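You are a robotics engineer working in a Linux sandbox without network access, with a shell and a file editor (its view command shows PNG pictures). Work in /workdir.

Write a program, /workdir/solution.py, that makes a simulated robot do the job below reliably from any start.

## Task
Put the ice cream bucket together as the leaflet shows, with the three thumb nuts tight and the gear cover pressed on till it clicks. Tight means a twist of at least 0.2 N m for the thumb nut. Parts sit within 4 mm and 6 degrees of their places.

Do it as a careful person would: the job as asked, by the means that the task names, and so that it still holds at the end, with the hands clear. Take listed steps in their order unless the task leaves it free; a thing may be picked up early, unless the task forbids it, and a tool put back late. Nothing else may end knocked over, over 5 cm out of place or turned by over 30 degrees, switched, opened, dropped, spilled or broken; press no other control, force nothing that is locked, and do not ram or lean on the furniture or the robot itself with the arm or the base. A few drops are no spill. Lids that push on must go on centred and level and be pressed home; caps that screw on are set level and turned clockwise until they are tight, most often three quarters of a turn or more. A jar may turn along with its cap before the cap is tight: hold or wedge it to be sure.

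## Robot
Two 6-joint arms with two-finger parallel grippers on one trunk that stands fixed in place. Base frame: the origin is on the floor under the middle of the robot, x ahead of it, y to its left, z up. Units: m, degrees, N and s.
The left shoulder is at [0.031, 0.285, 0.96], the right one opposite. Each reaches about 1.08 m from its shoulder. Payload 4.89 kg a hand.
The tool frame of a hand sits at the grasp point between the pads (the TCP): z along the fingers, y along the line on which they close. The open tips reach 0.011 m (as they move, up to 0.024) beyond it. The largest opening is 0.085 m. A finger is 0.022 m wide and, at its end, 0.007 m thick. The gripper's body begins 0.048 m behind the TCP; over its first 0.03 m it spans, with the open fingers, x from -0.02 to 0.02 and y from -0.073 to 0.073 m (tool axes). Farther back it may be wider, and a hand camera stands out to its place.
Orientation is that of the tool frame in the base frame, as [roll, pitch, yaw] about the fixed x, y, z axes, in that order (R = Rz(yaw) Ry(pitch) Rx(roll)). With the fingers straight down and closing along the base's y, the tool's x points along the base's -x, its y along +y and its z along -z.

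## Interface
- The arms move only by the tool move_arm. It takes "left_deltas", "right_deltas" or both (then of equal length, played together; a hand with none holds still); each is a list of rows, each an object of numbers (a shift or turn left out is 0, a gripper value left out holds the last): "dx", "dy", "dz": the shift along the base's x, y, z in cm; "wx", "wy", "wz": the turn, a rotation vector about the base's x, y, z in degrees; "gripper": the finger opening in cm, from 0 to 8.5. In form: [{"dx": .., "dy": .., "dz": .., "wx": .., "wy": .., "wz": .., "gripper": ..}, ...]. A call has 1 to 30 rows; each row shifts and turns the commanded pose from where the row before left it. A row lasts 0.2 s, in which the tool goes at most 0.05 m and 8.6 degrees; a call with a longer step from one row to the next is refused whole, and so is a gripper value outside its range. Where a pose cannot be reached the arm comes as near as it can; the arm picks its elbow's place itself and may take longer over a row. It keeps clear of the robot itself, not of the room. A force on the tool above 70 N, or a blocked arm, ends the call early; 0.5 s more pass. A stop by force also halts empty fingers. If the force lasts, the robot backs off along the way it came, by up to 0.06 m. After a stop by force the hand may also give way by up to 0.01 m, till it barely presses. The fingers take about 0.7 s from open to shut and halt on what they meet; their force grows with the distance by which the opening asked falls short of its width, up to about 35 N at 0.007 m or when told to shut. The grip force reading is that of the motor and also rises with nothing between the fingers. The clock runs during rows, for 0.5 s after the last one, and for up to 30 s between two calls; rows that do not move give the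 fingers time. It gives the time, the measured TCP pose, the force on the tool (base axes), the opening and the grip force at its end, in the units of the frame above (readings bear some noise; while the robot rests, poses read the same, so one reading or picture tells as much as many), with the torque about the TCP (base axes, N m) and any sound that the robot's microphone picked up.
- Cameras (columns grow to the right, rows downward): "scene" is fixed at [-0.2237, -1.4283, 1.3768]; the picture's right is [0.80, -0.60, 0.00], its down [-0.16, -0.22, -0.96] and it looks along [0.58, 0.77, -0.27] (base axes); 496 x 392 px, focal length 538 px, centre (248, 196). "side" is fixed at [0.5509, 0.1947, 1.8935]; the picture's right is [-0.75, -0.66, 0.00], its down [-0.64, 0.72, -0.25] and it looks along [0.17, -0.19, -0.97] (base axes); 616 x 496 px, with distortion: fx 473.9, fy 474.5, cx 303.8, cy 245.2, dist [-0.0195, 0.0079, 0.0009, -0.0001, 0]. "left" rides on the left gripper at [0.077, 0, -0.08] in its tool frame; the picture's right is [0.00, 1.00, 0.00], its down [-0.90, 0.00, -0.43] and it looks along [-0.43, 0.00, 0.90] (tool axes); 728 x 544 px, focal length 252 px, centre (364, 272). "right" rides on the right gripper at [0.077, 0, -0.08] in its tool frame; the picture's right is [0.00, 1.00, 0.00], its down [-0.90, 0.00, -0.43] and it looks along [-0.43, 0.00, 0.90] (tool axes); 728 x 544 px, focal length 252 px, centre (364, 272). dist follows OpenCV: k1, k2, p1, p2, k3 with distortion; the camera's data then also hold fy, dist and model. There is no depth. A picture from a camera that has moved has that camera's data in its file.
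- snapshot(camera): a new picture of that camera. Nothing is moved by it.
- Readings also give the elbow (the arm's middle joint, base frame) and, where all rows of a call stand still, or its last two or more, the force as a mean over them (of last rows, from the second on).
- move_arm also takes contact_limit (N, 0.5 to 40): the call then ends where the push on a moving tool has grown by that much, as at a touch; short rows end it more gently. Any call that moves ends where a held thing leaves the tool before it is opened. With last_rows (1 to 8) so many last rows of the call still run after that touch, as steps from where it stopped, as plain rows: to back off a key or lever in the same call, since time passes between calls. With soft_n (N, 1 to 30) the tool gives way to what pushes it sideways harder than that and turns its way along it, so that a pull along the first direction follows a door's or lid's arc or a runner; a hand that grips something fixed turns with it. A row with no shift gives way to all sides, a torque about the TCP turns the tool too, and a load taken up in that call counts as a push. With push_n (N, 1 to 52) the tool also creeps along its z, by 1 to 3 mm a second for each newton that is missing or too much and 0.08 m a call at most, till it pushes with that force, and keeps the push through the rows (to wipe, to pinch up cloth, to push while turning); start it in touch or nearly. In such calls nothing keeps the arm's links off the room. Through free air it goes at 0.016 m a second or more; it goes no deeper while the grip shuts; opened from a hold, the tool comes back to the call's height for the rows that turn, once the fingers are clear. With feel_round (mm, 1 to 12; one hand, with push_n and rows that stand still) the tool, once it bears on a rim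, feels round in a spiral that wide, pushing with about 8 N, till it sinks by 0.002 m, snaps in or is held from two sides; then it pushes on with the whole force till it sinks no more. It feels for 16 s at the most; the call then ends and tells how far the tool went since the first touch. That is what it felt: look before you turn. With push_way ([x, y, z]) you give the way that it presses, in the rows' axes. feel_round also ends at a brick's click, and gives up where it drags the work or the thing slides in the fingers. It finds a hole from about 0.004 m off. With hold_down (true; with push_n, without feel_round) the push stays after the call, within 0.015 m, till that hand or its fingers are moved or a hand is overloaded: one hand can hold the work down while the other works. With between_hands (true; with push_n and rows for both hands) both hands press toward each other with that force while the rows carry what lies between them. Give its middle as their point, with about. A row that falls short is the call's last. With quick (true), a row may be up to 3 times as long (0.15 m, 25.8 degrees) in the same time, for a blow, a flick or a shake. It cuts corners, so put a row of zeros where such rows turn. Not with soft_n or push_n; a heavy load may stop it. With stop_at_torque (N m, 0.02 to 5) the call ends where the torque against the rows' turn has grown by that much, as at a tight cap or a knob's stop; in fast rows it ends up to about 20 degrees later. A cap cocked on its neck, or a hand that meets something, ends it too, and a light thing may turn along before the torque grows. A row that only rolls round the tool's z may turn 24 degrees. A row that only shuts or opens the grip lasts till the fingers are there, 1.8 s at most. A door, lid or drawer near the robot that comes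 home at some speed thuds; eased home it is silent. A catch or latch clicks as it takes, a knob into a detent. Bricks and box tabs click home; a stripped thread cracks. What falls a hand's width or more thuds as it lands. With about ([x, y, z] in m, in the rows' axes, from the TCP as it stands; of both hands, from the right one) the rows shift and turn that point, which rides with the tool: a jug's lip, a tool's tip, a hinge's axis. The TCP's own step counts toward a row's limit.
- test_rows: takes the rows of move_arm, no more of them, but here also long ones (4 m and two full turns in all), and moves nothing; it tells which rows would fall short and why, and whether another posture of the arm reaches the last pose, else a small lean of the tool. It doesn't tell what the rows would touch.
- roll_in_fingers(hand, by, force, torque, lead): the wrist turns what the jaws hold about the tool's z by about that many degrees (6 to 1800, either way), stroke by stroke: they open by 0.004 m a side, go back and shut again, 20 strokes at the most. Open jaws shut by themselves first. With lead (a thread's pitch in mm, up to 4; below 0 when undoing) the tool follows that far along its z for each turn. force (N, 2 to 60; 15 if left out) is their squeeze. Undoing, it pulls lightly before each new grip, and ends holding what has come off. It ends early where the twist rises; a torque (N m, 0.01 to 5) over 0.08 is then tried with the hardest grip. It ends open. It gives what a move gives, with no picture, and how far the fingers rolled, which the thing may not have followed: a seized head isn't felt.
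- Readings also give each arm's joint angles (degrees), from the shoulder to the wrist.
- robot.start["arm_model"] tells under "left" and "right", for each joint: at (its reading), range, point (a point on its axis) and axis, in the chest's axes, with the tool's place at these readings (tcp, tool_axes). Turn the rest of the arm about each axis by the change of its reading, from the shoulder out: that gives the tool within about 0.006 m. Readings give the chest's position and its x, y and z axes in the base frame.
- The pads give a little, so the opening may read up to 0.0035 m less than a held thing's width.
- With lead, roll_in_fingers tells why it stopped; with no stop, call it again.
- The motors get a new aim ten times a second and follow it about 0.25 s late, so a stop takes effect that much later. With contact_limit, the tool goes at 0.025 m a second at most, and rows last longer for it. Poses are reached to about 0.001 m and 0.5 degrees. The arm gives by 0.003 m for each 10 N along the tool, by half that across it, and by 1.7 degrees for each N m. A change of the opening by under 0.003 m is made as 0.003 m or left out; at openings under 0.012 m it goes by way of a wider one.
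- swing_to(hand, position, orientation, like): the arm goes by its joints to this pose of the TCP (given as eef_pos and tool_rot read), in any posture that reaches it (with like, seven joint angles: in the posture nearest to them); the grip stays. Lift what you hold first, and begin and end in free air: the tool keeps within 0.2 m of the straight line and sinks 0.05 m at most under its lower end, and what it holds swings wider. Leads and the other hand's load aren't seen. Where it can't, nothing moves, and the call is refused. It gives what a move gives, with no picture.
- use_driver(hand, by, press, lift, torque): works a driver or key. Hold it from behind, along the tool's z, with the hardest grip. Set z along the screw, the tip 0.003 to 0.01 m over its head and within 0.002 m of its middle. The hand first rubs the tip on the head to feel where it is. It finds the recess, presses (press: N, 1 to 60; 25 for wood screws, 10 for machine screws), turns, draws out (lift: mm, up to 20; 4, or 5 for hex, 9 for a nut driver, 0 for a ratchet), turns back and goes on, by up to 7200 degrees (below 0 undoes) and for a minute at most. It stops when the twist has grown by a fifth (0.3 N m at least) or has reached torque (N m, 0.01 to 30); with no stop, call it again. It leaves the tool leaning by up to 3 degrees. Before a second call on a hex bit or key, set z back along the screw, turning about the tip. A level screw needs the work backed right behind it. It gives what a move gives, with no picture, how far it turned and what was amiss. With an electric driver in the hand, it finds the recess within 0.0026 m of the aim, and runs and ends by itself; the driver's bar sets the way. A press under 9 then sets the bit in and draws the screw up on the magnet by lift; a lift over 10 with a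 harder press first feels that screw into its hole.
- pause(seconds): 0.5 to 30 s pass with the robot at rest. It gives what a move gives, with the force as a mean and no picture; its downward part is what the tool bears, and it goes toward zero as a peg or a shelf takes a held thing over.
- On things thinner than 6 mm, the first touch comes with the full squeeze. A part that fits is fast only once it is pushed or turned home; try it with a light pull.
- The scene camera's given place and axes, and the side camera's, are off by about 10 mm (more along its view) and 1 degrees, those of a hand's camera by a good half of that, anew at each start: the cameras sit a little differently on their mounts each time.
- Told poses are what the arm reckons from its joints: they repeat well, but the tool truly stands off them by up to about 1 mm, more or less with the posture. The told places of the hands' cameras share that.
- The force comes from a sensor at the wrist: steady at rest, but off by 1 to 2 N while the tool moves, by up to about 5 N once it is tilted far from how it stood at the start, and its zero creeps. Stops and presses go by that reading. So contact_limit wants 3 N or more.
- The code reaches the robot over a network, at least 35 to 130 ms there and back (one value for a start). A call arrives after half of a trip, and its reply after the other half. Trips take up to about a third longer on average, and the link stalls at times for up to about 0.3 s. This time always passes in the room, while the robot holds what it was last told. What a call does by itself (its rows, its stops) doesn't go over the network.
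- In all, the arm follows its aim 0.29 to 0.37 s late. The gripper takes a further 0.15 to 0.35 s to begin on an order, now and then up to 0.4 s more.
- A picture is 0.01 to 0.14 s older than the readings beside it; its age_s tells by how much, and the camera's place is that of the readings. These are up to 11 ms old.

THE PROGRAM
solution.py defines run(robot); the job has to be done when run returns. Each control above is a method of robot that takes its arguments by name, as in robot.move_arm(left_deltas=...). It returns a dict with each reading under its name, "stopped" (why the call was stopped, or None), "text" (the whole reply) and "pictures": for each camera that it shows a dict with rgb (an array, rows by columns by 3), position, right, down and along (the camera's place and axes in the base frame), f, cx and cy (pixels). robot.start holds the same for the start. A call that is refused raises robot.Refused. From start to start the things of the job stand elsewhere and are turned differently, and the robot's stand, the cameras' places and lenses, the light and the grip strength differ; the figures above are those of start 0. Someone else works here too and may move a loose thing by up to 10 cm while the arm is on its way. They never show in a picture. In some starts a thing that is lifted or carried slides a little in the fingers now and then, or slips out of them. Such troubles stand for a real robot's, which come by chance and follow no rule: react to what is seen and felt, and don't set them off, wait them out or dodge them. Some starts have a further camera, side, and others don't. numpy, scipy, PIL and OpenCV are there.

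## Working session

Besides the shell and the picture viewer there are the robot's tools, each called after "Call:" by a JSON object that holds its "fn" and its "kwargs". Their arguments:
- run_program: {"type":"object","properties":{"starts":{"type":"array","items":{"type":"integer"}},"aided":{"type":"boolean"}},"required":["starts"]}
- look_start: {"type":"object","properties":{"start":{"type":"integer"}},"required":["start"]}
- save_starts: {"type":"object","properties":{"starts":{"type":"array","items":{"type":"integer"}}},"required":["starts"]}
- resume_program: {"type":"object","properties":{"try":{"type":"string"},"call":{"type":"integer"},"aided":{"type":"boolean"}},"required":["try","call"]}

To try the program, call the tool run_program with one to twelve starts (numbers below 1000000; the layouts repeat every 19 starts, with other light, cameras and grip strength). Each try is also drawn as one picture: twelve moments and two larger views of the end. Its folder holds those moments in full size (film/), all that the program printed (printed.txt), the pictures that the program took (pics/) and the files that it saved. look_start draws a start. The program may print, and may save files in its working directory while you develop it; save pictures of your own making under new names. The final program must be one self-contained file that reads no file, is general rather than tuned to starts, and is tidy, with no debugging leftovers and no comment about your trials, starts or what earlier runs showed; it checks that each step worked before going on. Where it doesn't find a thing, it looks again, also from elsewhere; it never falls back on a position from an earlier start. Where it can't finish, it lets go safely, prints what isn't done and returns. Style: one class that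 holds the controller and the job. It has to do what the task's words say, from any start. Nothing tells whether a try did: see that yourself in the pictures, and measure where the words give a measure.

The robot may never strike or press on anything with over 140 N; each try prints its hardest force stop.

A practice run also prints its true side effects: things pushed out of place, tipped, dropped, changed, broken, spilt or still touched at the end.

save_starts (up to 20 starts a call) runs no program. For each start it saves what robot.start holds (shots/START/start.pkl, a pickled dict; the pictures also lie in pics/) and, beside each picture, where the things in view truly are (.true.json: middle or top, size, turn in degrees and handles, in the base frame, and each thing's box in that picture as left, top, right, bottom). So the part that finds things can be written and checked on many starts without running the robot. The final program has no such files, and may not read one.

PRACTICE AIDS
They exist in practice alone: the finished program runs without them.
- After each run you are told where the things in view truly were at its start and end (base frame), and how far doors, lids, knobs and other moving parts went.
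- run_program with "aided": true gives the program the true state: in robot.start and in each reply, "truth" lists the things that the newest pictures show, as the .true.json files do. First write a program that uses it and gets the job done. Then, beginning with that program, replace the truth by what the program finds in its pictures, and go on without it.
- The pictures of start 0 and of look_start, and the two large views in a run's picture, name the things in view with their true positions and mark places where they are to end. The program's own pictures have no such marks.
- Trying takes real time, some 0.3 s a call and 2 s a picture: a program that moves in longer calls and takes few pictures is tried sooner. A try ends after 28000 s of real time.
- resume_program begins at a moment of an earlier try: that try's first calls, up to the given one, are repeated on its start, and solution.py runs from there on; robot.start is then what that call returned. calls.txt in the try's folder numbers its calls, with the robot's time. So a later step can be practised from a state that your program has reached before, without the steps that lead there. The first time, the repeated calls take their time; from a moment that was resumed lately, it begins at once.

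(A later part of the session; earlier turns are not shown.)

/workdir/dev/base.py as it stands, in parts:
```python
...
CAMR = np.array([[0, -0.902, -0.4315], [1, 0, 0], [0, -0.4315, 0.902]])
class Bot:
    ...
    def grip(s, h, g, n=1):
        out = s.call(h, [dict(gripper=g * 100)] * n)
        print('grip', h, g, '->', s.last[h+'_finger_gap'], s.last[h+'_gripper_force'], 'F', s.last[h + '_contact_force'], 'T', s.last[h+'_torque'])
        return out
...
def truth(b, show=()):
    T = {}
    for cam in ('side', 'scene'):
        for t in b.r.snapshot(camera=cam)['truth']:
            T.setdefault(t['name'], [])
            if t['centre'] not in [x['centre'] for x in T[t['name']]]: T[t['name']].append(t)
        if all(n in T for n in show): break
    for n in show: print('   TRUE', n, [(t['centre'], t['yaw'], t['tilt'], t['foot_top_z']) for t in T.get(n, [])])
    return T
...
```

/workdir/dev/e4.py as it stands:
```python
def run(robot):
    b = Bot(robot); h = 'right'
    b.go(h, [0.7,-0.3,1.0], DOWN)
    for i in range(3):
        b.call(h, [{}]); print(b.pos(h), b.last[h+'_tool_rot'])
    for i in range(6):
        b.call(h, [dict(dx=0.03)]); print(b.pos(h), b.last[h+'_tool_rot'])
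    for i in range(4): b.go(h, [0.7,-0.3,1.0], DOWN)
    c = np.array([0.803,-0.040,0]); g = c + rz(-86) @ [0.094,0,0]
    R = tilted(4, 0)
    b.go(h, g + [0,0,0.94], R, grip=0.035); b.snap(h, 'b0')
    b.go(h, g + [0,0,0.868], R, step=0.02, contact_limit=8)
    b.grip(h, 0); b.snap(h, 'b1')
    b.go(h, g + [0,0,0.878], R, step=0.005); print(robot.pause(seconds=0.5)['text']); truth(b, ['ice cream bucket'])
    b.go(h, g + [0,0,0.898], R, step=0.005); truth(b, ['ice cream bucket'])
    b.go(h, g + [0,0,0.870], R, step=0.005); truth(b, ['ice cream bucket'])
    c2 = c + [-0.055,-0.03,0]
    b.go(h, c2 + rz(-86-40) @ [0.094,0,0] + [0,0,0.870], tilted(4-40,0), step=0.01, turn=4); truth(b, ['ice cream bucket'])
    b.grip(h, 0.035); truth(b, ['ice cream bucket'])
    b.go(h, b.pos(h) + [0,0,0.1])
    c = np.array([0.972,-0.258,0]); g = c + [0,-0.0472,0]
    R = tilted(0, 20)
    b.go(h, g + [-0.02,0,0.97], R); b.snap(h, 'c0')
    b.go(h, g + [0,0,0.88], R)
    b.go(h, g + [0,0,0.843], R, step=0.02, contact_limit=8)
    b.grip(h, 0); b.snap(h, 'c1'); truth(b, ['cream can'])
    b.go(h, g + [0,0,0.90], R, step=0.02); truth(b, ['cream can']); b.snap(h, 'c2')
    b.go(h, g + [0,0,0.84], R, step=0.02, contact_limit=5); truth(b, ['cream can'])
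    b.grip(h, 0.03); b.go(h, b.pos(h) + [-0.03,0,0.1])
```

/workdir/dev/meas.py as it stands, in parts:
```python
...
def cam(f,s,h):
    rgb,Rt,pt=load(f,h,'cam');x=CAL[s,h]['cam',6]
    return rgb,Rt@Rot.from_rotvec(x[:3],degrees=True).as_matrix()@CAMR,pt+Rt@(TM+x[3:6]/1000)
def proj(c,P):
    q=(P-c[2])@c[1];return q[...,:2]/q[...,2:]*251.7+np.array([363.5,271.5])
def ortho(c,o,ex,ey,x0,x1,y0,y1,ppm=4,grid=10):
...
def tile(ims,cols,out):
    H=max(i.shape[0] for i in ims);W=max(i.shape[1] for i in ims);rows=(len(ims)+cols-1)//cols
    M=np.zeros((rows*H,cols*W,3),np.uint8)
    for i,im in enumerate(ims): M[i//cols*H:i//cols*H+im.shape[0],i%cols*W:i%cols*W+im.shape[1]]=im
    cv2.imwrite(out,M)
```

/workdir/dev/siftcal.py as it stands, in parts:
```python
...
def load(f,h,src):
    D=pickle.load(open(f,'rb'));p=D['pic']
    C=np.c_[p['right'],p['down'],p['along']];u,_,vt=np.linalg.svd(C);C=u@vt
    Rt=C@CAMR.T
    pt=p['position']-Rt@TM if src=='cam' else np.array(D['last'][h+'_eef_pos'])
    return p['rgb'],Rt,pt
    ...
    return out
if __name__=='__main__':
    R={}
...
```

View /workdir/pics/a.png

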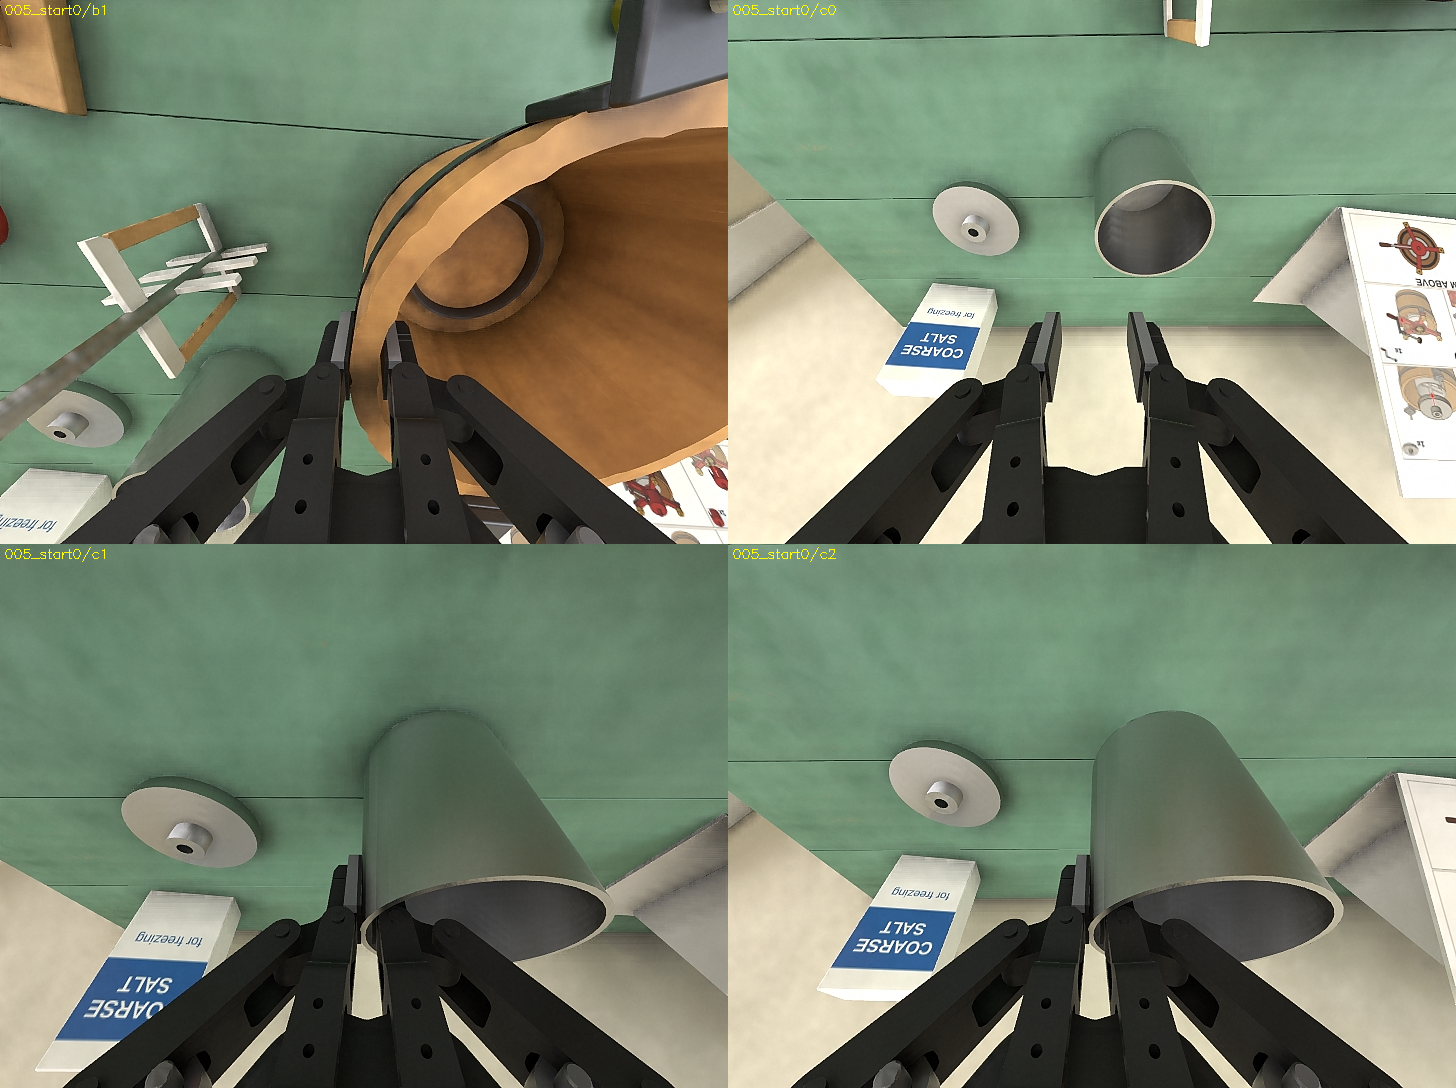

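```bash
cd /workdir && cat > dev/geo.py <<'EOF'
"""Puts the ice cream bucket together: can, dasher, lid, frame, three nuts, crown gear, crank, cover."""
import math
from types import SimpleNamespace

import cv2
import numpy as np
from scipy.spatial.transform import Rotation

UP = np.array([0.0, 0.0, 1.0])


# ---------------------------------------------------------------- poses (4 x 4 matrices)

def turn(axis, degrees):
    return Rotation.from_rotvec(np.asarray(axis, float) * degrees, degrees=True).as_matrix()


def pose(place=(0, 0, 0), yaw=0.0, pitch=0.0, roll=0.0):
    out = np.eye(4)
    out[:3, :3] = Rotation.from_euler('xyz', [roll, pitch, yaw], degrees=True).as_matrix()
    out[:3, 3] = place
    return out


def inverse(a):
    out = np.eye(4)
    out[:3, :3] = a[:3, :3].T
    out[:3, 3] = -a[:3, :3].T @ a[:3, 3]
    return out


def carry(a, points):
    return np.asarray(points, float) @ a[:3, :3].T + a[:3, 3]


def nudged(a, step):
    """The pose shifted by step[:3] and turned about its own origin by step[3:] (rad), in the outer axes."""
    out = a.copy()
    out[:3, 3] += step[:3]
    out[:3, :3] = Rotation.from_rotvec(step[3:]).as_matrix() @ a[:3, :3]
    return out


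def difference(a, b):
    """The step that takes pose b to pose a."""
    return np.r_[a[:3, 3] - b[:3, 3], Rotation.from_matrix(a[:3, :3] @ b[:3, :3].T).as_rotvec()]


def yaw_of(a):
    return math.degrees(math.atan2(a[1, 0], a[0, 0]))


def lean_of(a):
    return math.degrees(math.acos(min(1.0, max(-1.0, a[2, 2]))))


def wrap(degrees, period=360.0):
    return (degrees + period / 2) % period - period / 2


def unit(v):
    return v / np.maximum(np.linalg.norm(v, axis=-1, keepdims=True), 1e-12)


# ---------------------------------------------------------------- solids (given in mm)

def rod(stuff, foot, length, radius, bore=0.0, along='z', yaw=0.0):
    """A cylinder or cone; radius and bore are one value, or one for each end."""
    frame = pose(yaw=yaw) @ pose(np.array(foot) / 1000, pitch=90 * (along == 'x'))
    return SimpleNamespace(stuff=stuff, frame=frame, half=None, length=length / 1000,
                           radius=np.ones(2) * radius / 1000, bore=np.ones(2) * bore / 1000)


def box(stuff, xs, ys, zs, yaw=0.0, roll=0.0):
    spans = np.array([xs, ys, zs]) / 1000
    return SimpleNamespace(stuff=stuff, frame=pose(yaw=yaw) @ pose(spans.mean(1), roll=roll),
                           half=(spans[:, 1] - spans[:, 0]) / 2)


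def cone_span(eye, rays, radius, length):
    """Where rays enter and leave an endless cone about z."""
    slope = (radius[1] - radius[0]) / length
    r0, dr = radius[0] + slope * eye[2], slope * rays[:, 2]
    a = rays[:, 0] ** 2 + rays[:, 1] ** 2 - dr ** 2
    a = np.where(abs(a) < 1e-14, 1e-14, a)
    b = rays[:, :2] @ eye[:2] - r0 * dr
    square = b * b - a * (eye[:2] @ eye[:2] - r0 ** 2)
    root = np.sqrt(np.maximum(square, 0))
    t0, t1 = (-b - root) / a, (-b + root) / a
    enter = np.where((a < 0) & (dr < 0), -np.inf, t0)
    leave = np.where((a < 0) & (dr > 0), np.inf, t1)
    missed = (square < 0) & (a > 0)
    return np.where(missed, np.inf, enter), np.where(missed, -np.inf, leave)


def first_hit(solids, eye, rays):
    """For each ray, the multiple of it at which it first meets a solid, and that solid's index (or -1)."""
    best, which = np.full(len(rays), np.inf), np.full(len(rays), -1)
    for index, solid in enumerate(solids):
        o = (eye - solid.frame[:3, 3]) @ solid.frame[:3, :3]
        d = rays @ solid.frame[:3, :3]
        d = np.where(abs(d) < 1e-12, 1e-12, d)
        if solid.half is not None:
            a, b = (-solid.half - o) / d, (solid.half - o) / d
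            enter, leave = np.minimum(a, b).max(1), np.maximum(a, b).min(1)
        else:
            a, b = -o[2] / d[:, 2], (solid.length - o[2]) / d[:, 2]
            enter, leave = cone_span(o, d, solid.radius, solid.length)
            enter, leave = np.maximum(enter, np.minimum(a, b)), np.minimum(leave, np.maximum(a, b))
            if solid.bore[0]:
                a, b = cone_span(o, d, solid.bore, solid.length)
                enter = np.where((a <= enter) & (enter <= b), b, enter)
        hit = (enter < leave) & (enter > 0) & (enter < best)
        best[hit], which[hit] = enter[hit], index
    return best, which


def distance_to(solids, points):
    """How far each point lies outside the nearest of the solids (below zero: inside)."""
    best = np.full(len(points), np.inf)
    for solid in solids:
        p = (points - solid.frame[:3, 3]) @ solid.frame[:3, :3]
        if solid.half is not None:
            over = abs(p) - solid.half
        else:
            share, r = np.clip(p[:, 2] / solid.length, 0, 1), np.hypot(p[:, 0], p[:, 1])
            radial = r - np.interp(share, [0, 1], solid.radius)
            if solid.bore[0]:
                radial = np.maximum(radial, np.interp(share, [0, 1], solid.bore) - r)
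            over = np.c_[radial, abs(p[:, 2] - solid.length / 2) - solid.length / 2]
        best = np.minimum(best, np.linalg.norm(np.maximum(over, 0), axis=1) + np.minimum(over.max(1), 0))
    return best


def stations(length, spacing):
    count = max(1, round(length / spacing))
    return (np.arange(count) + 0.5) / count


def edges_of(solid, spacing, eye=None):
    """Rows of (point, tangent, outward normal) on a solid's sharp edges, or on a rod's outline from an eye."""
    rows = []
    if solid.half is not None:
        for k in range(3 if eye is None else 0):
            for signs in ((1, 1), (1, -1), (-1, 1), (-1, -1)):
                out = np.insert(np.array(signs, float), k, 0)
                along = np.outer(2 * stations(2 * solid.half[k], spacing) - 1, np.eye(3)[k])
                rows.append(np.broadcast_arrays((out + along) * solid.half, np.eye(3)[k], unit(out)))
    elif eye is None:
        for radii, side in ((solid.radius, 1), (solid.bore, -1)):
            for end in (0, 1) if radii[0] else ():
                angle = 2 * np.pi * stations(max(2 * np.pi * radii[end], 16 * spacing), spacing)
                radial = np.c_[np.cos(angle), np.sin(angle), 0 * angle]
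                rows.append((radial * radii[end] + UP * end * solid.length, np.cross(UP, radial),
                             unit(side * radial + (2 * end - 1) * UP)))
    else:
        o = (eye - solid.frame[:3, 3]) @ solid.frame[:3, :3]
        slope = (solid.radius[1] - solid.radius[0]) / solid.length
        cosine = (solid.radius[0] + slope * o[2]) / max(math.hypot(o[0], o[1]), 1e-9)
        for side in (1, -1) if abs(cosine) < 0.95 else ():
            angle = math.atan2(o[1], o[0]) + side * math.acos(cosine)
            radial = np.array([math.cos(angle), math.sin(angle), 0])
            line = UP + slope * radial
            points = radial * solid.radius[0] + np.outer(stations(solid.length, spacing) * solid.length, line)
            rows.append(np.broadcast_arrays(points, unit(line), radial))
    if not rows:
        return np.zeros((0, 3, 3))
    rows = np.concatenate([np.stack(row, 1) for row in rows]) @ solid.frame[:3, :3].T
    rows[:, 0] += solid.frame[:3, 3]
    return rows
EOF
cat > dev/shapes0.py <<'EOF'
STUDS = (75.0, 180.0, -75.0)
def build(p):
    g = lambda k, v: p.setdefault(k, float(v))
    S = {}
    H=g('b.H',140); r0=g('b.r0',88); r1=g('b.r1',100); i0=g('b.i0',78); i1=g('b.i1',90); fl=g('b.floor',12)
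    R=g('b.stud_r',114)
    wall=lambda z: r0+(r1-r0)*z/H+g('b.hoop',0.7)
    S['bucket'] = [rod('wood',(0,0,0),H,np.array([r0,r1]),np.array([i0,i1])), rod('wood',(0,0,0),fl,i0+(i1-i0)*fl/H),
        rod('iron',(0,0,fl),g('b.seat_z',26)-fl,g('b.seat_o',55),g('b.seat_i',51))]
    for a,b in ((g('b.h0',22),g('b.h1',36)),(g('b.h2',96),g('b.h3',110))):
        S['bucket'].append(rod('iron',(0,0,a),b-a,np.array([wall(a),wall(b)]),np.array([wall(a),wall(b)])-1))
    for a in STUDS:
        w=g('b.lug_w',13)
        S['bucket'] += [box('iron',(g('b.lug0',99),g('b.lug1',126)),(-w,w),(g('b.lugz0',141),g('b.lugz',146)),a),
                        rod('steel',(R,0,p['b.lugz']),g('b.top',175)-p['b.lugz'],g('b.stud',2.8),yaw=a)]
    S['can'] = [rod('shiny',(0,0,0),g('c.H',115),g('c.r',48.5),g('c.i',46)), rod('steel',(0,0,0),g('c.floor',3),p['c.i'])]
    S['lid'] = [rod('steel',(0,0,0),g('l.h',13),g('l.r',53),g('l.bore',6)), rod('steel',(0,0,p['l.h']),g('l.H',29)-p['l.h'],g('l.hub',14),p['l.bore'])]
    t=g('f.t',10); te=g('f.te',10); w=g('f.w',9.5); th=g('f.th',10)
    S['frame'] = [rod('red',(0,0,0),th,g('f.hub',37),g('f.bore',6)), rod('red',(0,0,th),g('f.ringz',17)-th,g('f.ring_o',32),g('f.ring_i',28)),
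        box('red',(35,g('f.end',117)),(-g('f.w2',10.5),p['f.w2']),(0,t))]
    for a in STUDS:
        S['frame'] += [box('red',(35,106),(-w,w),(0,t),a), rod('red',(g('f.R',114),0,0),te,g('f.eye',12),g('f.hole',4),yaw=a)]
    for x0,x1 in ((g('f.k0',44),g('f.k1',52)),(g('f.k2',109),p['f.end'])):
        kw=g('f.kw',11); ks=g('f.ks',5.5); kz=g('f.kz',31); kt=g('f.kt',45.5)
        S['frame'] += [box('red',(x0,x1),(-kw,kw),(t,kz)), box('red',(x0,x1),(ks,kw),(kz,kt)), box('red',(x0,x1),(-kw,-ks),(kz,kt))]
    S['nut'] = [rod('brass',(0,0,0),g('n.H',17),g('n.r',12.8),g('n.bore',3))]
    S['gear'] = [rod('brass',(0,0,0),g('g.h',7),g('g.r',26),g('g.bore',5.5)), rod('brass',(0,0,p['g.h']),g('g.H',22)-p['g.h'],g('g.hub',10.5),p['g.bore'])]
    S['cover'] = [rod('red',(0,0,0),g('v.h',48),g('v.r',36)), rod('red',(0,0,p['v.h']),g('v.H',66)-p['v.h'],g('v.knob',8.5))]
    S['dasher'] = [rod('shiny',(0,0,0),g('d.H',165),g('d.r',4.5)),
        box('steel',(-g('d.R',44),p['d.R']),(-g('d.t',2.5),p['d.t']),(0,g('d.z1',9))), box('steel',(-p['d.R'],p['d.R']),(-p['d.t'],p['d.t']),(g('d.z2',88),g('d.z3',98)))]
    for sg in (1,-1):
        S['dasher'].append(box('wood',sorted((sg*g('d.s0',37),sg*p['d.R'])),(-g('d.st',2),p['d.st']),(p['d.z1'],p['d.z2'])))
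    for k,z in enumerate((20,45,70)):
        z=g('d.p%d'%k,z); S['dasher'].append(box('steel',(-g('d.pR',40),p['d.pR']),(-g('d.pt',1.5),p['d.pt']),(z-g('d.ph',4),z+p['d.ph']),90,0))
    x=lambda k,v:g('k.'+k,v)
    S['crank'] = [rod('steel',(x('p1',29),0,0),x('a0',135)-p['k.p1'],x('r',4),along='x'), rod('brass',(x('p0',18),0,0),p['k.p1']-p['k.p0'],x('pr',13.5),along='x'),
        rod('steel',(x('c0',104),0,0),x('cw',3.5),x('cr',7.5),along='x'), rod('steel',(x('c1',118.5),0,0),p['k.cw'],p['k.cr'],along='x'),
        box('shiny',(p['k.a0'],x('a1',140)),(-x('aw',7),p['k.aw']),(x('az0',-77),x('az1',7))),
        rod('brown',(p['k.a1'],0,x('hz',-69.5)),x('h1',160)-p['k.a1'],np.array([x('hr0',7.5),x('hr1',11)]),along='x'),
        rod('brown',(p['k.h1'],0,p['k.hz']),x('h2',186)-p['k.h1'],p['k.hr1'],along='x'),
        rod('brown',(p['k.h2'],0,p['k.hz']),x('h3',195)-p['k.h2'],np.array([p['k.hr1'],x('hr2',7)]),along='x')]
    S['rest'] = [box('wood',(-g('r.a',51),p['r.a']),(-g('r.b',40),p['r.b']),(0,g('r.t',12)))]
    for x0,x1 in ((g('r.k0',-32),g('r.k1',-24)),(g('r.k2',33),g('r.k3',41))):
        kw=g('r.kw',11); ks=g('r.ks',5.5); kz=g('r.kz',90); kt=g('r.kt',104)
        S['rest'] += [box('wood',(x0,x1),(-kw,kw),(p['r.t'],kz)), box('wood',(x0,x1),(ks,kw),(kz,kt)), box('wood',(x0,x1),(-kw,-ks),(kz,kt))]
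    return S
EOF
cat > dev/overlay.py <<'EOF'
exec(open('dev/meas.py').read())
exec(open('dev/geo.py').read().replace('def unit','def unit'))
exec(open('dev/shapes0.py').read())
import json
NAMES={'ice cream bucket':'bucket','cream can':'can','dasher':'dasher','can lid':'lid','gear frame':'frame','crown gear':'gear','bucket crank':'crank','gear cover':'cover','thumb nut':'nut','crank rest':'rest'}
MID={'bucket':(-0.013,0,0.0875),'can':(0,0,0.0575),'dasher':(0,0,0.0825),'lid':(0,0,0.0145),'frame':(-0.0045,0,0.023),'gear':(0,0,0.011),'cover':(0,0,0.033),'nut':(0,0,0.0085),'rest':(0,0,0.052),'crank':(0.1065,0,-0.033)}
def true_pose(t):
    n=NAMES[t['name']]
    T=pose(t['centre'],t['yaw'],-t['tilt'] if n=='crank' else 0)@pose(-np.array(MID[n]))
    if n!='crank' and t['foot_top_z'][0]==0.74: T[2,3]=0.74
    return n,T
def true_things(s):
    seen={}
    for f in glob.glob(f'shots/{s%19}/pics/*.true.json'):
        for t in json.load(open(f))['things']:
            if t['name'] in NAMES: seen[(t['name'],tuple(t['centre']))]=t
    return [true_pose(t) for k,t in sorted(seen.items())]
def all_edges(solids,T,eye,sp):
    e=carry(inverse(T),eye)
    E=np.concatenate([edges_of(s,sp) for s in solids]+[edges_of(s,sp,e) for s in solids]);return E,e
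def visible(solids,E,e):
    Q=E[:,0]+0.0004*E[:,2]
    return (first_hit(solids,e,Q-e)[0]>1)&(distance_to(solids,Q)>0.00012)
def draw(c,solids,T,size=460,sp=0.002):
    E,e=all_edges(solids,T,c[2],sp);E=E[visible(solids,E,e)];uv=proj(c,carry(T,E[:,0]))
    lo=np.maximum(uv.min(0),0);hi=np.minimum(uv.max(0),[728,544]);m=(lo+hi)/2;half=max((hi-lo).max()/2+6,20);k=size/2/half
    A=np.array([[k,0,size/2-k*m[0]],[0,k,size/2-k*m[1]]]);im=cv2.warpAffine(c[0][...,::-1],A,(size,size),flags=cv2.INTER_CUBIC)
    im=(255*(im/255.)**0.8).astype(np.uint8)
    for p in uv@A[:,:2].T+A[:,2]:
        if 0<=p[0]<size-1 and 0<=p[1]<size-1: im[int(p[1]+.5),int(p[0]+.5)]=(255,255,0); im[int(p[1]+.5)-1,int(p[0]+.5)]=(255,0,0)
    return im
EOF
python3 - <<'EOF'
exec(open('dev/overlay.py').read())
S=build({});TT=true_things(0);T=dict(TT)
R='runs/003_start0/';Q='runs/004_start0/'
L=[('bucket',R+'bucket1'),('bucket',R+'bucket2'),('frame',R+'frame2'),('gear',R+'gear1'),('nut',R+'nut1'),('crank',R+'crank2'),('crank',R+'crank1'),('rest',R+'crank2'),('cover',R+'dasher1'),('dasher',R+'dasher1'),('dasher',R+'cover0'),('lid',R+'lid0')]
tile([draw(cam(f+'.pkl',0,'left' if i<5 else 'right'),S[n],T[n]) for i,(n,f) in enumerate(L)],4,'pics/a.png')
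EOF
```

```text
(no output)
```

View /workdir/pics/a.png

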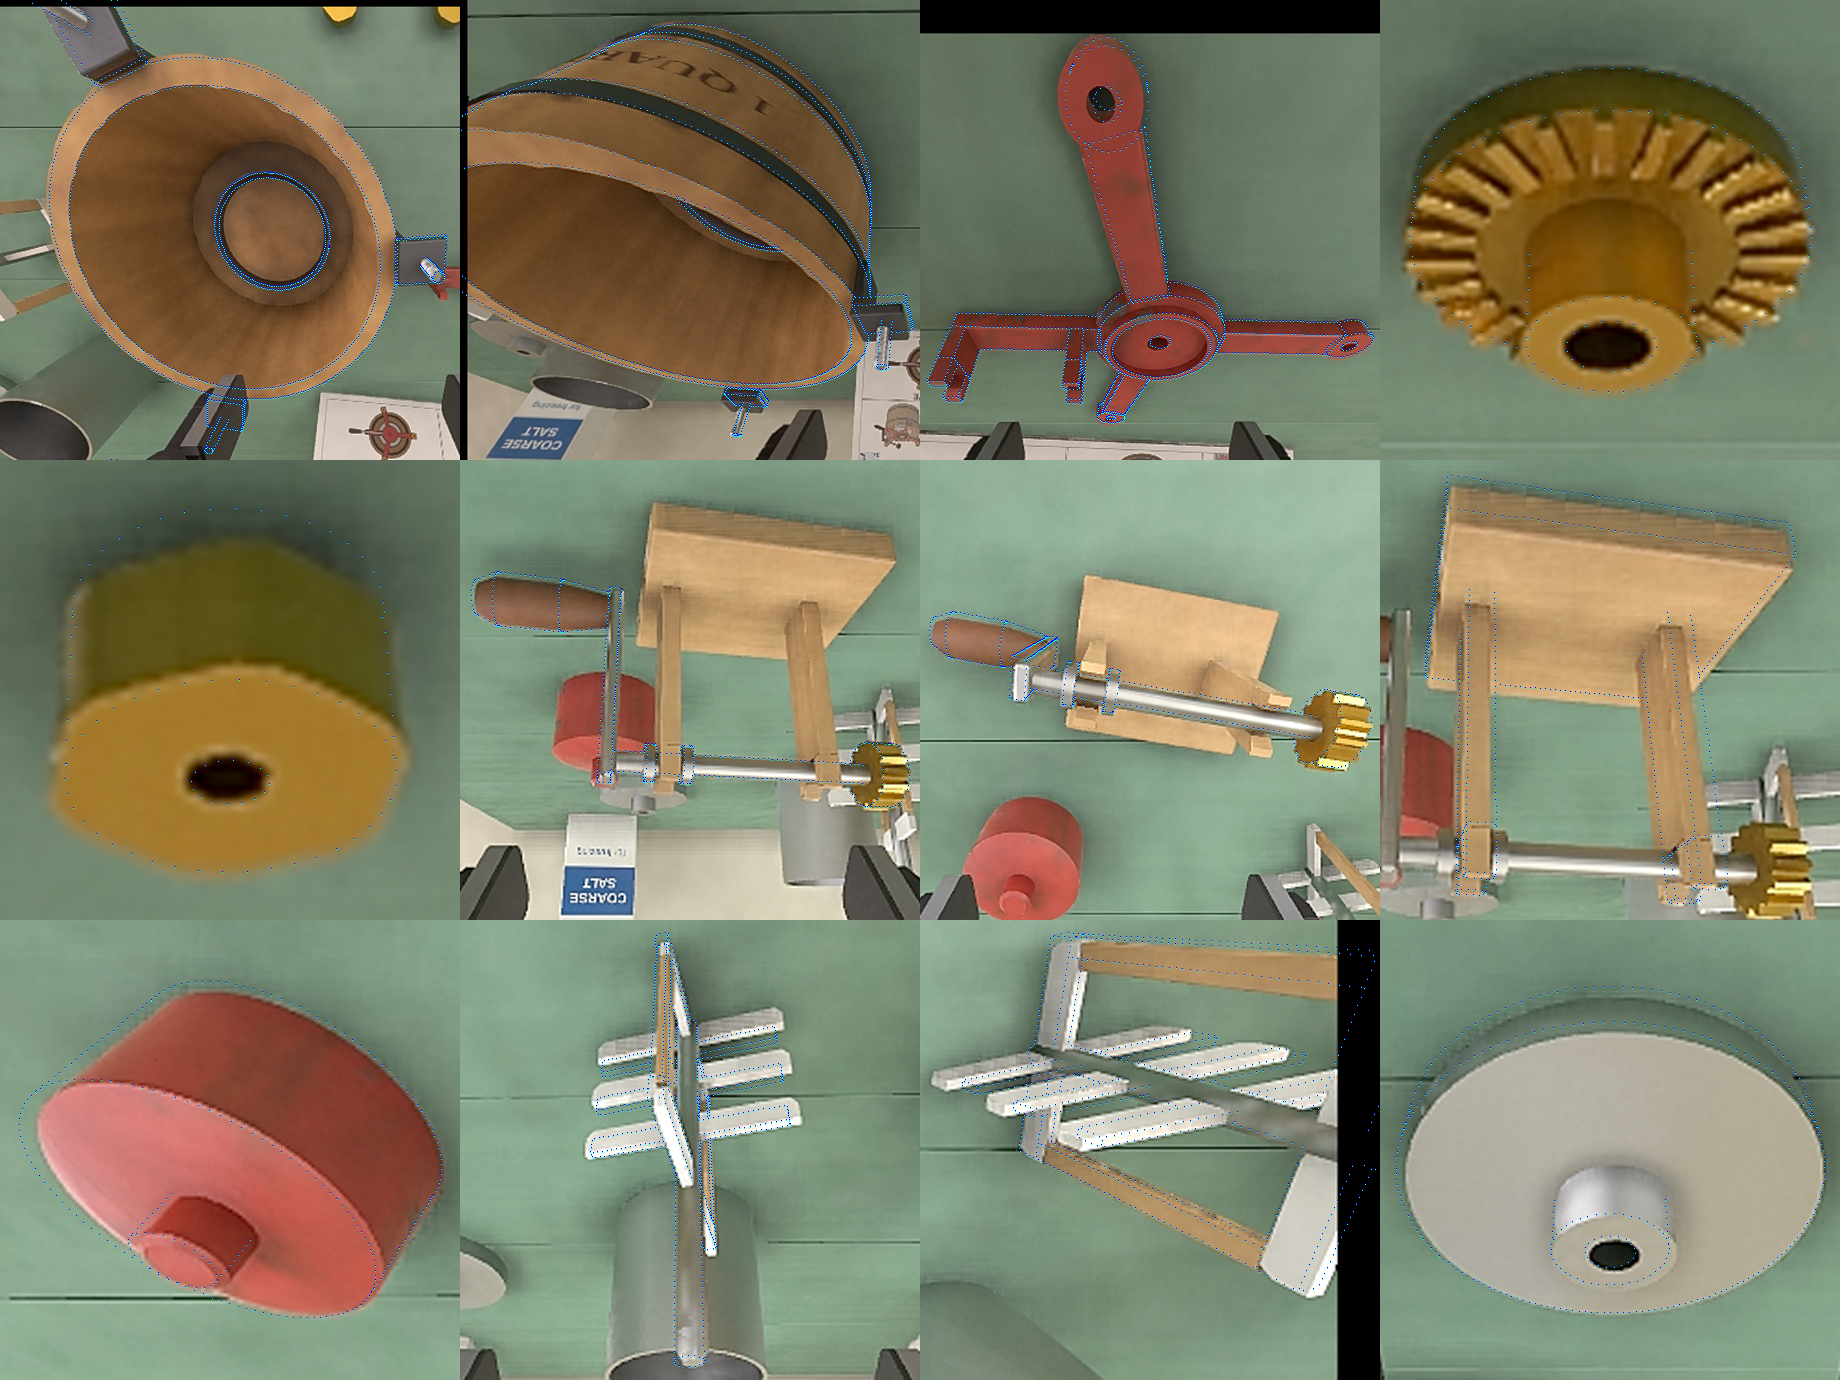

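```bash
cd /workdir && cat > dev/grip.py <<'EOF'
def tip_reach(gap):
    """How far the finger tips stand beyond the TCP at this opening."""
    return 0.024 - 0.0571 * (1 - math.sqrt(1 - (gap / 0.1142 - 0.103) ** 2))


def hand_solids(gap):
    """Pads, fingers, links and body of a gripper, in its tool frame."""
    y, tip = gap * 500, tip_reach(gap) * 1000
    lean = math.degrees(math.asin(gap / 0.1142 - 0.103))
    solids = [box('hand', (-20, 20), (-32, 32), (-100, -48)), rod('hand', (0, 0, -160), 95, 39)]
    for yaw in (0, 180):
        middle = (y + 27) / 2 + 15
        solids += [box('hand', (-11, 11), (y, y + 8), (tip - 38, tip), yaw),
                   box('hand', (-8, 8), (y + 6, y + 15), (tip - 42, tip - 9), yaw),
                   box('hand', (-19.5, 19.5), (middle - 21, middle + 21), (tip / 2 - 98, tip / 2 - 26), yaw, -lean)]
    return solids
EOF
python3 - <<'EOF'
exec(open('dev/overlay.py').read());exec(open('dev/grip.py').read())
ims=[]
for f,s,h in (('runs/003_start0/lid0',0,'right'),('runs/005_start0/c0',0,'right'),('runs/005_start0/c2',0,'right'),('runs/004_start3/r05',3,'right')):
    c=cam(f+'.pkl',s,h);_,Rt,pt=load(f+'.pkl',h,'cam');gap=pickle.load(open(f+'.pkl','rb'))['last'][h+'_finger_gap']
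    T=np.eye(4);T[:3,:3]=Rt;T[:3,3]=pt;sol=hand_solids(gap)
    E,e=all_edges(sol,T,c[2],0.0005);E=E[visible(sol,E,e)];uv=proj(c,carry(T,E[:,0]))
    im=(255*(c[0][...,::-1]/255.)**0.5).astype(np.uint8)
    for p in uv.astype(int):
        if 0<=p[0]<728 and 0<=p[1]<544: im[p[1],p[0]]=(0,0,255)
    ims.append(im[270:])
tile(ims,2,'pics/a.png')
EOF
```

```text
(no output)
```

View /workdir/pics/a.png

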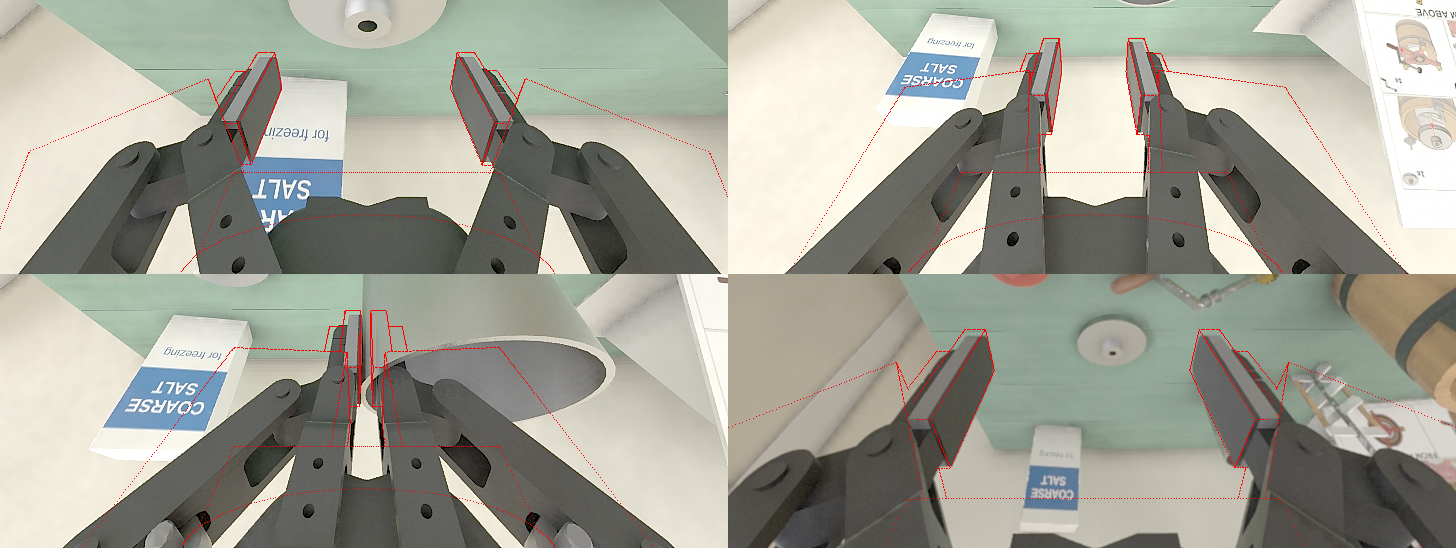

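```bash
cd /workdir && python3 - <<'EOF'
exec(open('dev/overlay.py').read());exec(open('dev/grip.py').read())
ims=[]
for f,s,h in (('runs/003_start0/lid0',0,'right'),('runs/005_start0/c0',0,'right'),('runs/005_start0/c2',0,'right')):
  for x in (0.011,0.0185):
    c=cam(f+'.pkl',s,h);_,Rt,pt=load(f+'.pkl',h,'cam')
    c=((255*(c[0]/255.)**0.6).astype(np.uint8),c[1],c[2])
    ims.append(ortho(c,pt+Rt[:,0]*x,Rt[:,1],Rt[:,2],-10,90,-80,30,5))
tile(ims[::2]+ims[1::2],3,'pics/a.png')
EOF
```

```text
(no output)
```

View /workdir/pics/a.png

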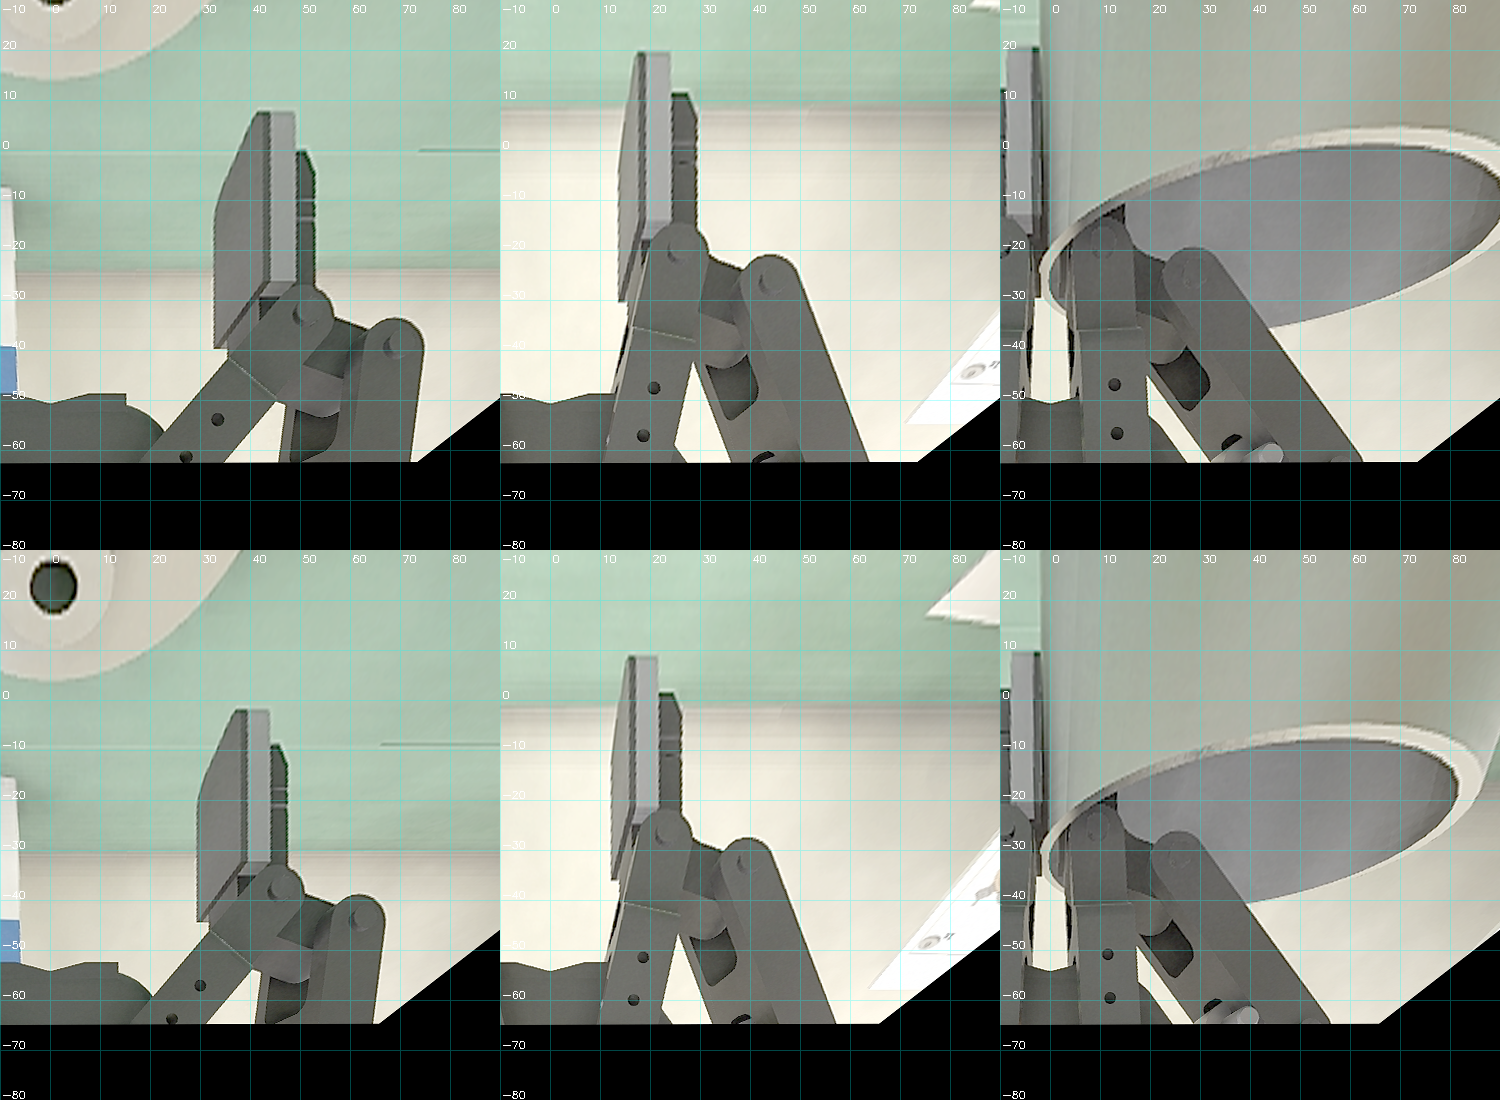

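```bash
cd /workdir && cat > dev/grip.py <<'EOF'
def tip_reach(gap):
    """How far the finger tips stand beyond the TCP at this opening."""
    return 0.024 - 0.0571 * (1 - math.sqrt(1 - (gap / 0.1142 - 0.103) ** 2))


def hand_solids(gap):
    """Pads, fingers, links and body of a gripper, in its tool frame."""
    y, tip = gap * 500, tip_reach(gap) * 1000
    solids = []
    for yaw in (0, 180):
        solids += [box('hand', (-11, 11), (y, y + 7), (tip - 37.5, tip), yaw),
                   box('hand', (-8, 8), (y + 7, y + 13), (tip - 42, tip - 8), yaw),
                   box('hand', (-14, 14), (0.8 * y, y + 17), (-60, tip - 37), yaw),
                   box('hand', (-14, 14), (y + 17, y + 33), (-60, tip - 43), yaw),
                   box('hand', (-14, 14), (y, min(y + 48, 74)), (-70, tip - 57), yaw)]
    return solids + [box('hand', (-20, 20), (-68, 68), (-120, -48))]
EOF
cat > dev/ba.py <<'EOF'
exec(open('dev/overlay.py').read());exec(open('dev/grip.py').read())
import os
F=251.7;CC=np.array([363.5,271.5])
MIX=np.array([[0.35,0.35,0.35],[1,-1,0],[0.3,0.3,-0.6]],np.float32)
MOUNT=np.eye(4);MOUNT[:3,:3]=CAMR;MOUNT[:3,3]=TM
def mkview(f,key,h):
    D=pickle.load(open(f,'rb'));rgb,Rt,pt=load(f,h,'cam');T=np.eye(4);T[:3,:3]=Rt;T[:3,3]=pt
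    im=cv2.GaussianBlur(rgb.astype(np.float32)@MIX.T,(0,0),0.6)
    return SimpleNamespace(f=f,key=key,h=h,rgb=rgb,tool=T,tcp=np.array(D['last'][h+'_eef_pos']),gap=D['last'][h+'_finger_gap'],gx=cv2.Sobel(im,-1,1,0,scale=1/8).astype(np.float16),gy=cv2.Sobel(im,-1,0,1,scale=1/8).astype(np.float16),g=None,d=np.zeros(6))
def pr(C,P):
    q=(P-C[:3,3])@C[:3,:3];return q[:,:2]/np.maximum(q[:,2:],1e-3)*F+CC
def match(gx,gy,uv,n,w):
    s=np.arange(-w-1,w+1.01,0.5);P=(uv[:,None]+s[:,None]*n[:,None]).astype(np.float32)
    a=cv2.remap(gx,P[...,0],P[...,1],cv2.INTER_CUBIC);b=cv2.remap(gy,P[...,0],P[...,1],cv2.INTER_CUBIC)
    gn=((a*n[:,0,None,None]+b*n[:,1,None,None])**2).sum(2);gt=((a*n[:,1,None,None]-b*n[:,0,None,None])**2).sum(2)
    r=np.sqrt(gn);m=r[:,1:-1]
    sc=np.where((m>=r[:,:-2])&(m>r[:,2:])&(gn>2*gt)[:,1:-1],m/(m+12)*np.exp(-0.5*(s[1:-1]/(0.7*w))**2),0)
    k=sc.argmax(1)+1;i=np.arange(len(uv));y0,y1,y2=r[i,k-1],r[i,k],r[i,k+1]
    off=s[k]+0.25*(y0-y2)/np.minimum(y0-2*y1+y2,-1e-6)
    return off,np.where(sc.max(1)>0,y1,0)
SP={'bucket':0.004,'can':0.003,'lid':0.003,'frame':0.003,'rest':0.004,'dasher':0.003,'pads':0.002}
def pads(p,gap):
    g=lambda k,v:p.setdefault(k,float(v))
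    y=gap*500+g('p.y',0);tip=tip_reach(gap)*1000+g('p.tip',0)
    return [box('hand',(-11,11),(y,y+g('p.t',7)),(tip-g('p.l',37.5),tip),a) for a in (0,180)]
def BA(views,mounts,things,p,free,ws,freecam=False):
    for w in ws:
        S=build(p);pads(p,0.08)
        idx={};n=0
        def alloc(k,m):
            nonlocal n
            if k not in idx: idx[k]=np.arange(n,n+m);n+=m
            return idx[k]
        for k in free: alloc(k,1)
        pert={}
        for k in free:
            q=dict(p);q[k]+=1e-3;pert[k]=(build(q),q)
        blocks=[];stat={}
        for vi,v in enumerate(views):
            gx,gy=v.gx.astype(np.float32),v.gy.astype(np.float32)
            tool=nudged(v.tool,v.d);C=tool@mounts[v.key,v.h];eye=C[:3,3];hs=hand_solids(v.gap)
            th=things[v.key]
            for oi,(name,T) in enumerate(th+[('pads',tool)]):
                if name!='pads':
                    q=(T[:3,3]-eye)@C[:3,:3]
                    if q[2]<0.03 or np.linalg.norm(q)>0.5: continue
                sol=S[name] if name!='pads' else pads(p,v.gap);sp=SP.get(name,0.002)
                E,e=all_edges(sol,T,eye,sp);W=carry(T,E[:,0]);uv=pr(C,W)
                ok=(uv>6).all(1)&(uv<[722,538]).all(1)
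                if name=='pads': ok&=(E[:,0,0]>0.0105)&(E[:,0,2]>tip_reach(v.gap)-0.033)&(abs(E[:,0,1])>v.gap/2+0.002)&((E[:,0,2]>tip_reach(v.gap)-0.006))
                ii=np.nonzero(ok)[0]
                if len(ii)<4: continue
                ii=ii[visible(sol,E[ii],e)]
                if name!='pads':
                    for oj,(nm,T2) in enumerate(th+[('hand',tool)]):
                        if oj!=oi and len(ii):
                            I=inverse(T2);e2=carry(I,eye);ii=ii[first_hit(S[nm] if nm!='hand' else hs,e2,carry(I,W[ii])-e2)[0]>0.995]
                if len(ii)<4: continue
                uv=uv[ii];t=pr(C,carry(T,E[ii,0]+1e-4*E[ii,1]))-uv;nn=unit(t)[:,::-1]*[1,-1]
                off,st=match(gx,gy,uv,nn,w)
                wt=(st>2.5)*st/(st+10)/(1+(off/(0.35*w))**2)**2
                def res(C_,P_): return ((pr(C_,P_)-uv)*nn).sum(1)
                cols=[];J=[]
                I6=np.eye(6)*1e-6
                cols+=list(alloc(('m',v.key,v.h),6));J+=[res(tool@nudged(mounts[v.key,v.h],d),W[ii])*1e3 for d in I6]
                if name!='pads':
                    cols+=list(alloc(('o',v.key,oi),6));J+=[res(C,carry(nudged(T,d),E[ii,0]))*1e3 for d in I6]
                    cols+=list(alloc(('v',vi),6));J+=[res(nudged(tool,d)@mounts[v.key,v.h],W[ii])*1e3 for d in I6]
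                pre={'bucket':'b','can':'c','lid':'l','frame':'f','nut':'n','gear':'g','cover':'v','dasher':'d','crank':'k','rest':'r','pads':'p'}[name]
                for k in free:
                    if k[0]==pre:
                        E2,_=all_edges(pert[k][0][name] if name!='pads' else pads(pert[k][1],v.gap),T,eye,sp)
                        if E2.shape==E.shape: cols+=list(idx[k]);J.append(res(C,carry(T,E2[ii,0]))*1e3)
                J=np.array(J).T;blocks.append((np.array(cols),(J*wt[:,None]).T@J,(J*wt[:,None]).T@off))
                stat.setdefault(name,[]).extend(abs(off[st>5]))
        A=np.zeros((n,n));b=np.zeros(n)
        for c,a_,b_ in blocks: A[np.ix_(c,c)]+=a_;b[c]+=b_
        for k,c in idx.items():
            if k[0]=='o':
                nm=things[k[1]][k[2]][0];pw=np.array([1,1,1e8,1e8,1e8,1e-3 if nm in('bucket','frame','dasher','crank','rest') else 1e8])
                if nm=='crank': pw=np.array([1,1,1,.01,.01,.01])
                A[c,c]+=pw
            elif k[0]=='v':
                pw=np.array([20,20,20,5,5,5.])*(1 if freecam else 1e6);A[c,c]+=pw;b[c]-=pw*views[k[1]].d*1e3
            else: A[c,c]+=1 if k[0]=='m' and len(k)==3 and not isinstance(k,str) else 5
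        x=np.linalg.solve(A,b)
        for k,c in idx.items():
            if isinstance(k,str): p[k]+=x[c[0]]
            elif k[0]=='m': mounts[k[1],k[2]]=nudged(mounts[k[1],k[2]],x[c]/1e3)
            elif k[0]=='o': things[k[1]][k[2]]=(things[k[1]][k[2]][0],nudged(things[k[1]][k[2]][1],x[c]/1e3))
            else: views[k[1]].d=views[k[1]].d+x[c]/1e3
        print(w,{k:round(float(np.median(v)),2) for k,v in stat.items()},flush=True)
def allviews():
    V=[]
    for s in (0,3,8):
        for f in sorted(glob.glob(f'runs/004_start{s}/*.pkl')): V.append(mkview(f,s,'left' if f[-7]=='l' else 'right'))
    for f in sorted(glob.glob('runs/003_start0/*.pkl')):
        if 'leaf' not in f: V.append(mkview(f,0,'left' if any(k in f for k in('frame','gear','nut','bucket')) else 'right'))
    return V
def showp(p):
    last=''
    for k,v in p.items():
        if k[0]!=last: print();last=k[0]
        print(f'{k}={v:.1f}',end=' ')
    print()
if __name__=='__main__':
    V=allviews();p={};build(p);pads(p,0.08)
    mounts={k:nudged(MOUNT,np.r_[CAL[k]['cam',6][3:]/1000,np.radians(CAL[k]['cam',6][:3])]) for k in CAL}
    things={s:true_things(s) for s in (0,3,8)}
    p.update({'d.pR':43,'d.ph':4.5,'d.R':42.5,'d.z3':100,'d.z2':86,'d.s0':35,'r.t':15,'l.bore':5.5})
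    BA(V,mounts,things,p,[],[4,3])
    free=[k for k in p if k not in('b.i0',)]
    BA(V,mounts,things,p,free,[3,3,2.5,2,2,1.5],True);BA(V,mounts,things,p,free,[1.5,1.5],True)
    showp(p);pickle.dump((p,mounts,things,[v.d for v in V]),open('dev/ba.pkl','wb'))
    for k,m in mounts.items(): d=difference(m,MOUNT);print(k,d[:3]*1e3,np.degrees(d[3:]),CAL[k]['cam',6])
EOF
sed -i "s/^if __name__=='__main__':/if __name__=='__main__' and sys.argv[0].endswith('ba.py'):/" dev/ba.py; time python3 dev/ba.py
```

```text
4 {'gear': 0.69, 'nut': 0.84, 'pads': 1.25, 'frame': 1.04, 'bucket': 1.16, 'crank': 0.97, 'rest': 0.9, 'lid': 0.9, 'can': 1.0, 'dasher': 0.97, 'cover': 1.02}
3 {'gear': 0.36, 'nut': 0.61, 'pads': 1.2, 'frame': 0.79, 'bucket': 1.03, 'crank': 0.77, 'rest': 0.72, 'lid': 0.57, 'can': 0.82, 'dasher': 0.88, 'cover': 0.85}Traceback (most recent call last):
  File "/workdir/dev/ba.py", line 113, in <module>
    BA(V,mounts,things,p,free,[3,3,2.5,2,2,1.5],True);BA(V,mounts,things,p,free,[1.5,1.5],True)
    ~~^^^^^^^^^^^^^^^^^^^^^^^^^^^^^^^^^^^^^^^^^^^^^^^
  File "/workdir/dev/ba.py", line 84, in BA
    pw=np.array([20,20,20,5,5,5.])*(1 if freecam else 1e6);A[c,c]+=pw;b[c]-=pw*views[k[1]].d*1e3
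                                                           ^^^^^^^^^^
ValueError: non-broadcastable output operand with shape (1,) doesn't match the broadcast shape (6,)

real	0m31.020s
user	0m40.008s
sys	0m0.792s
```

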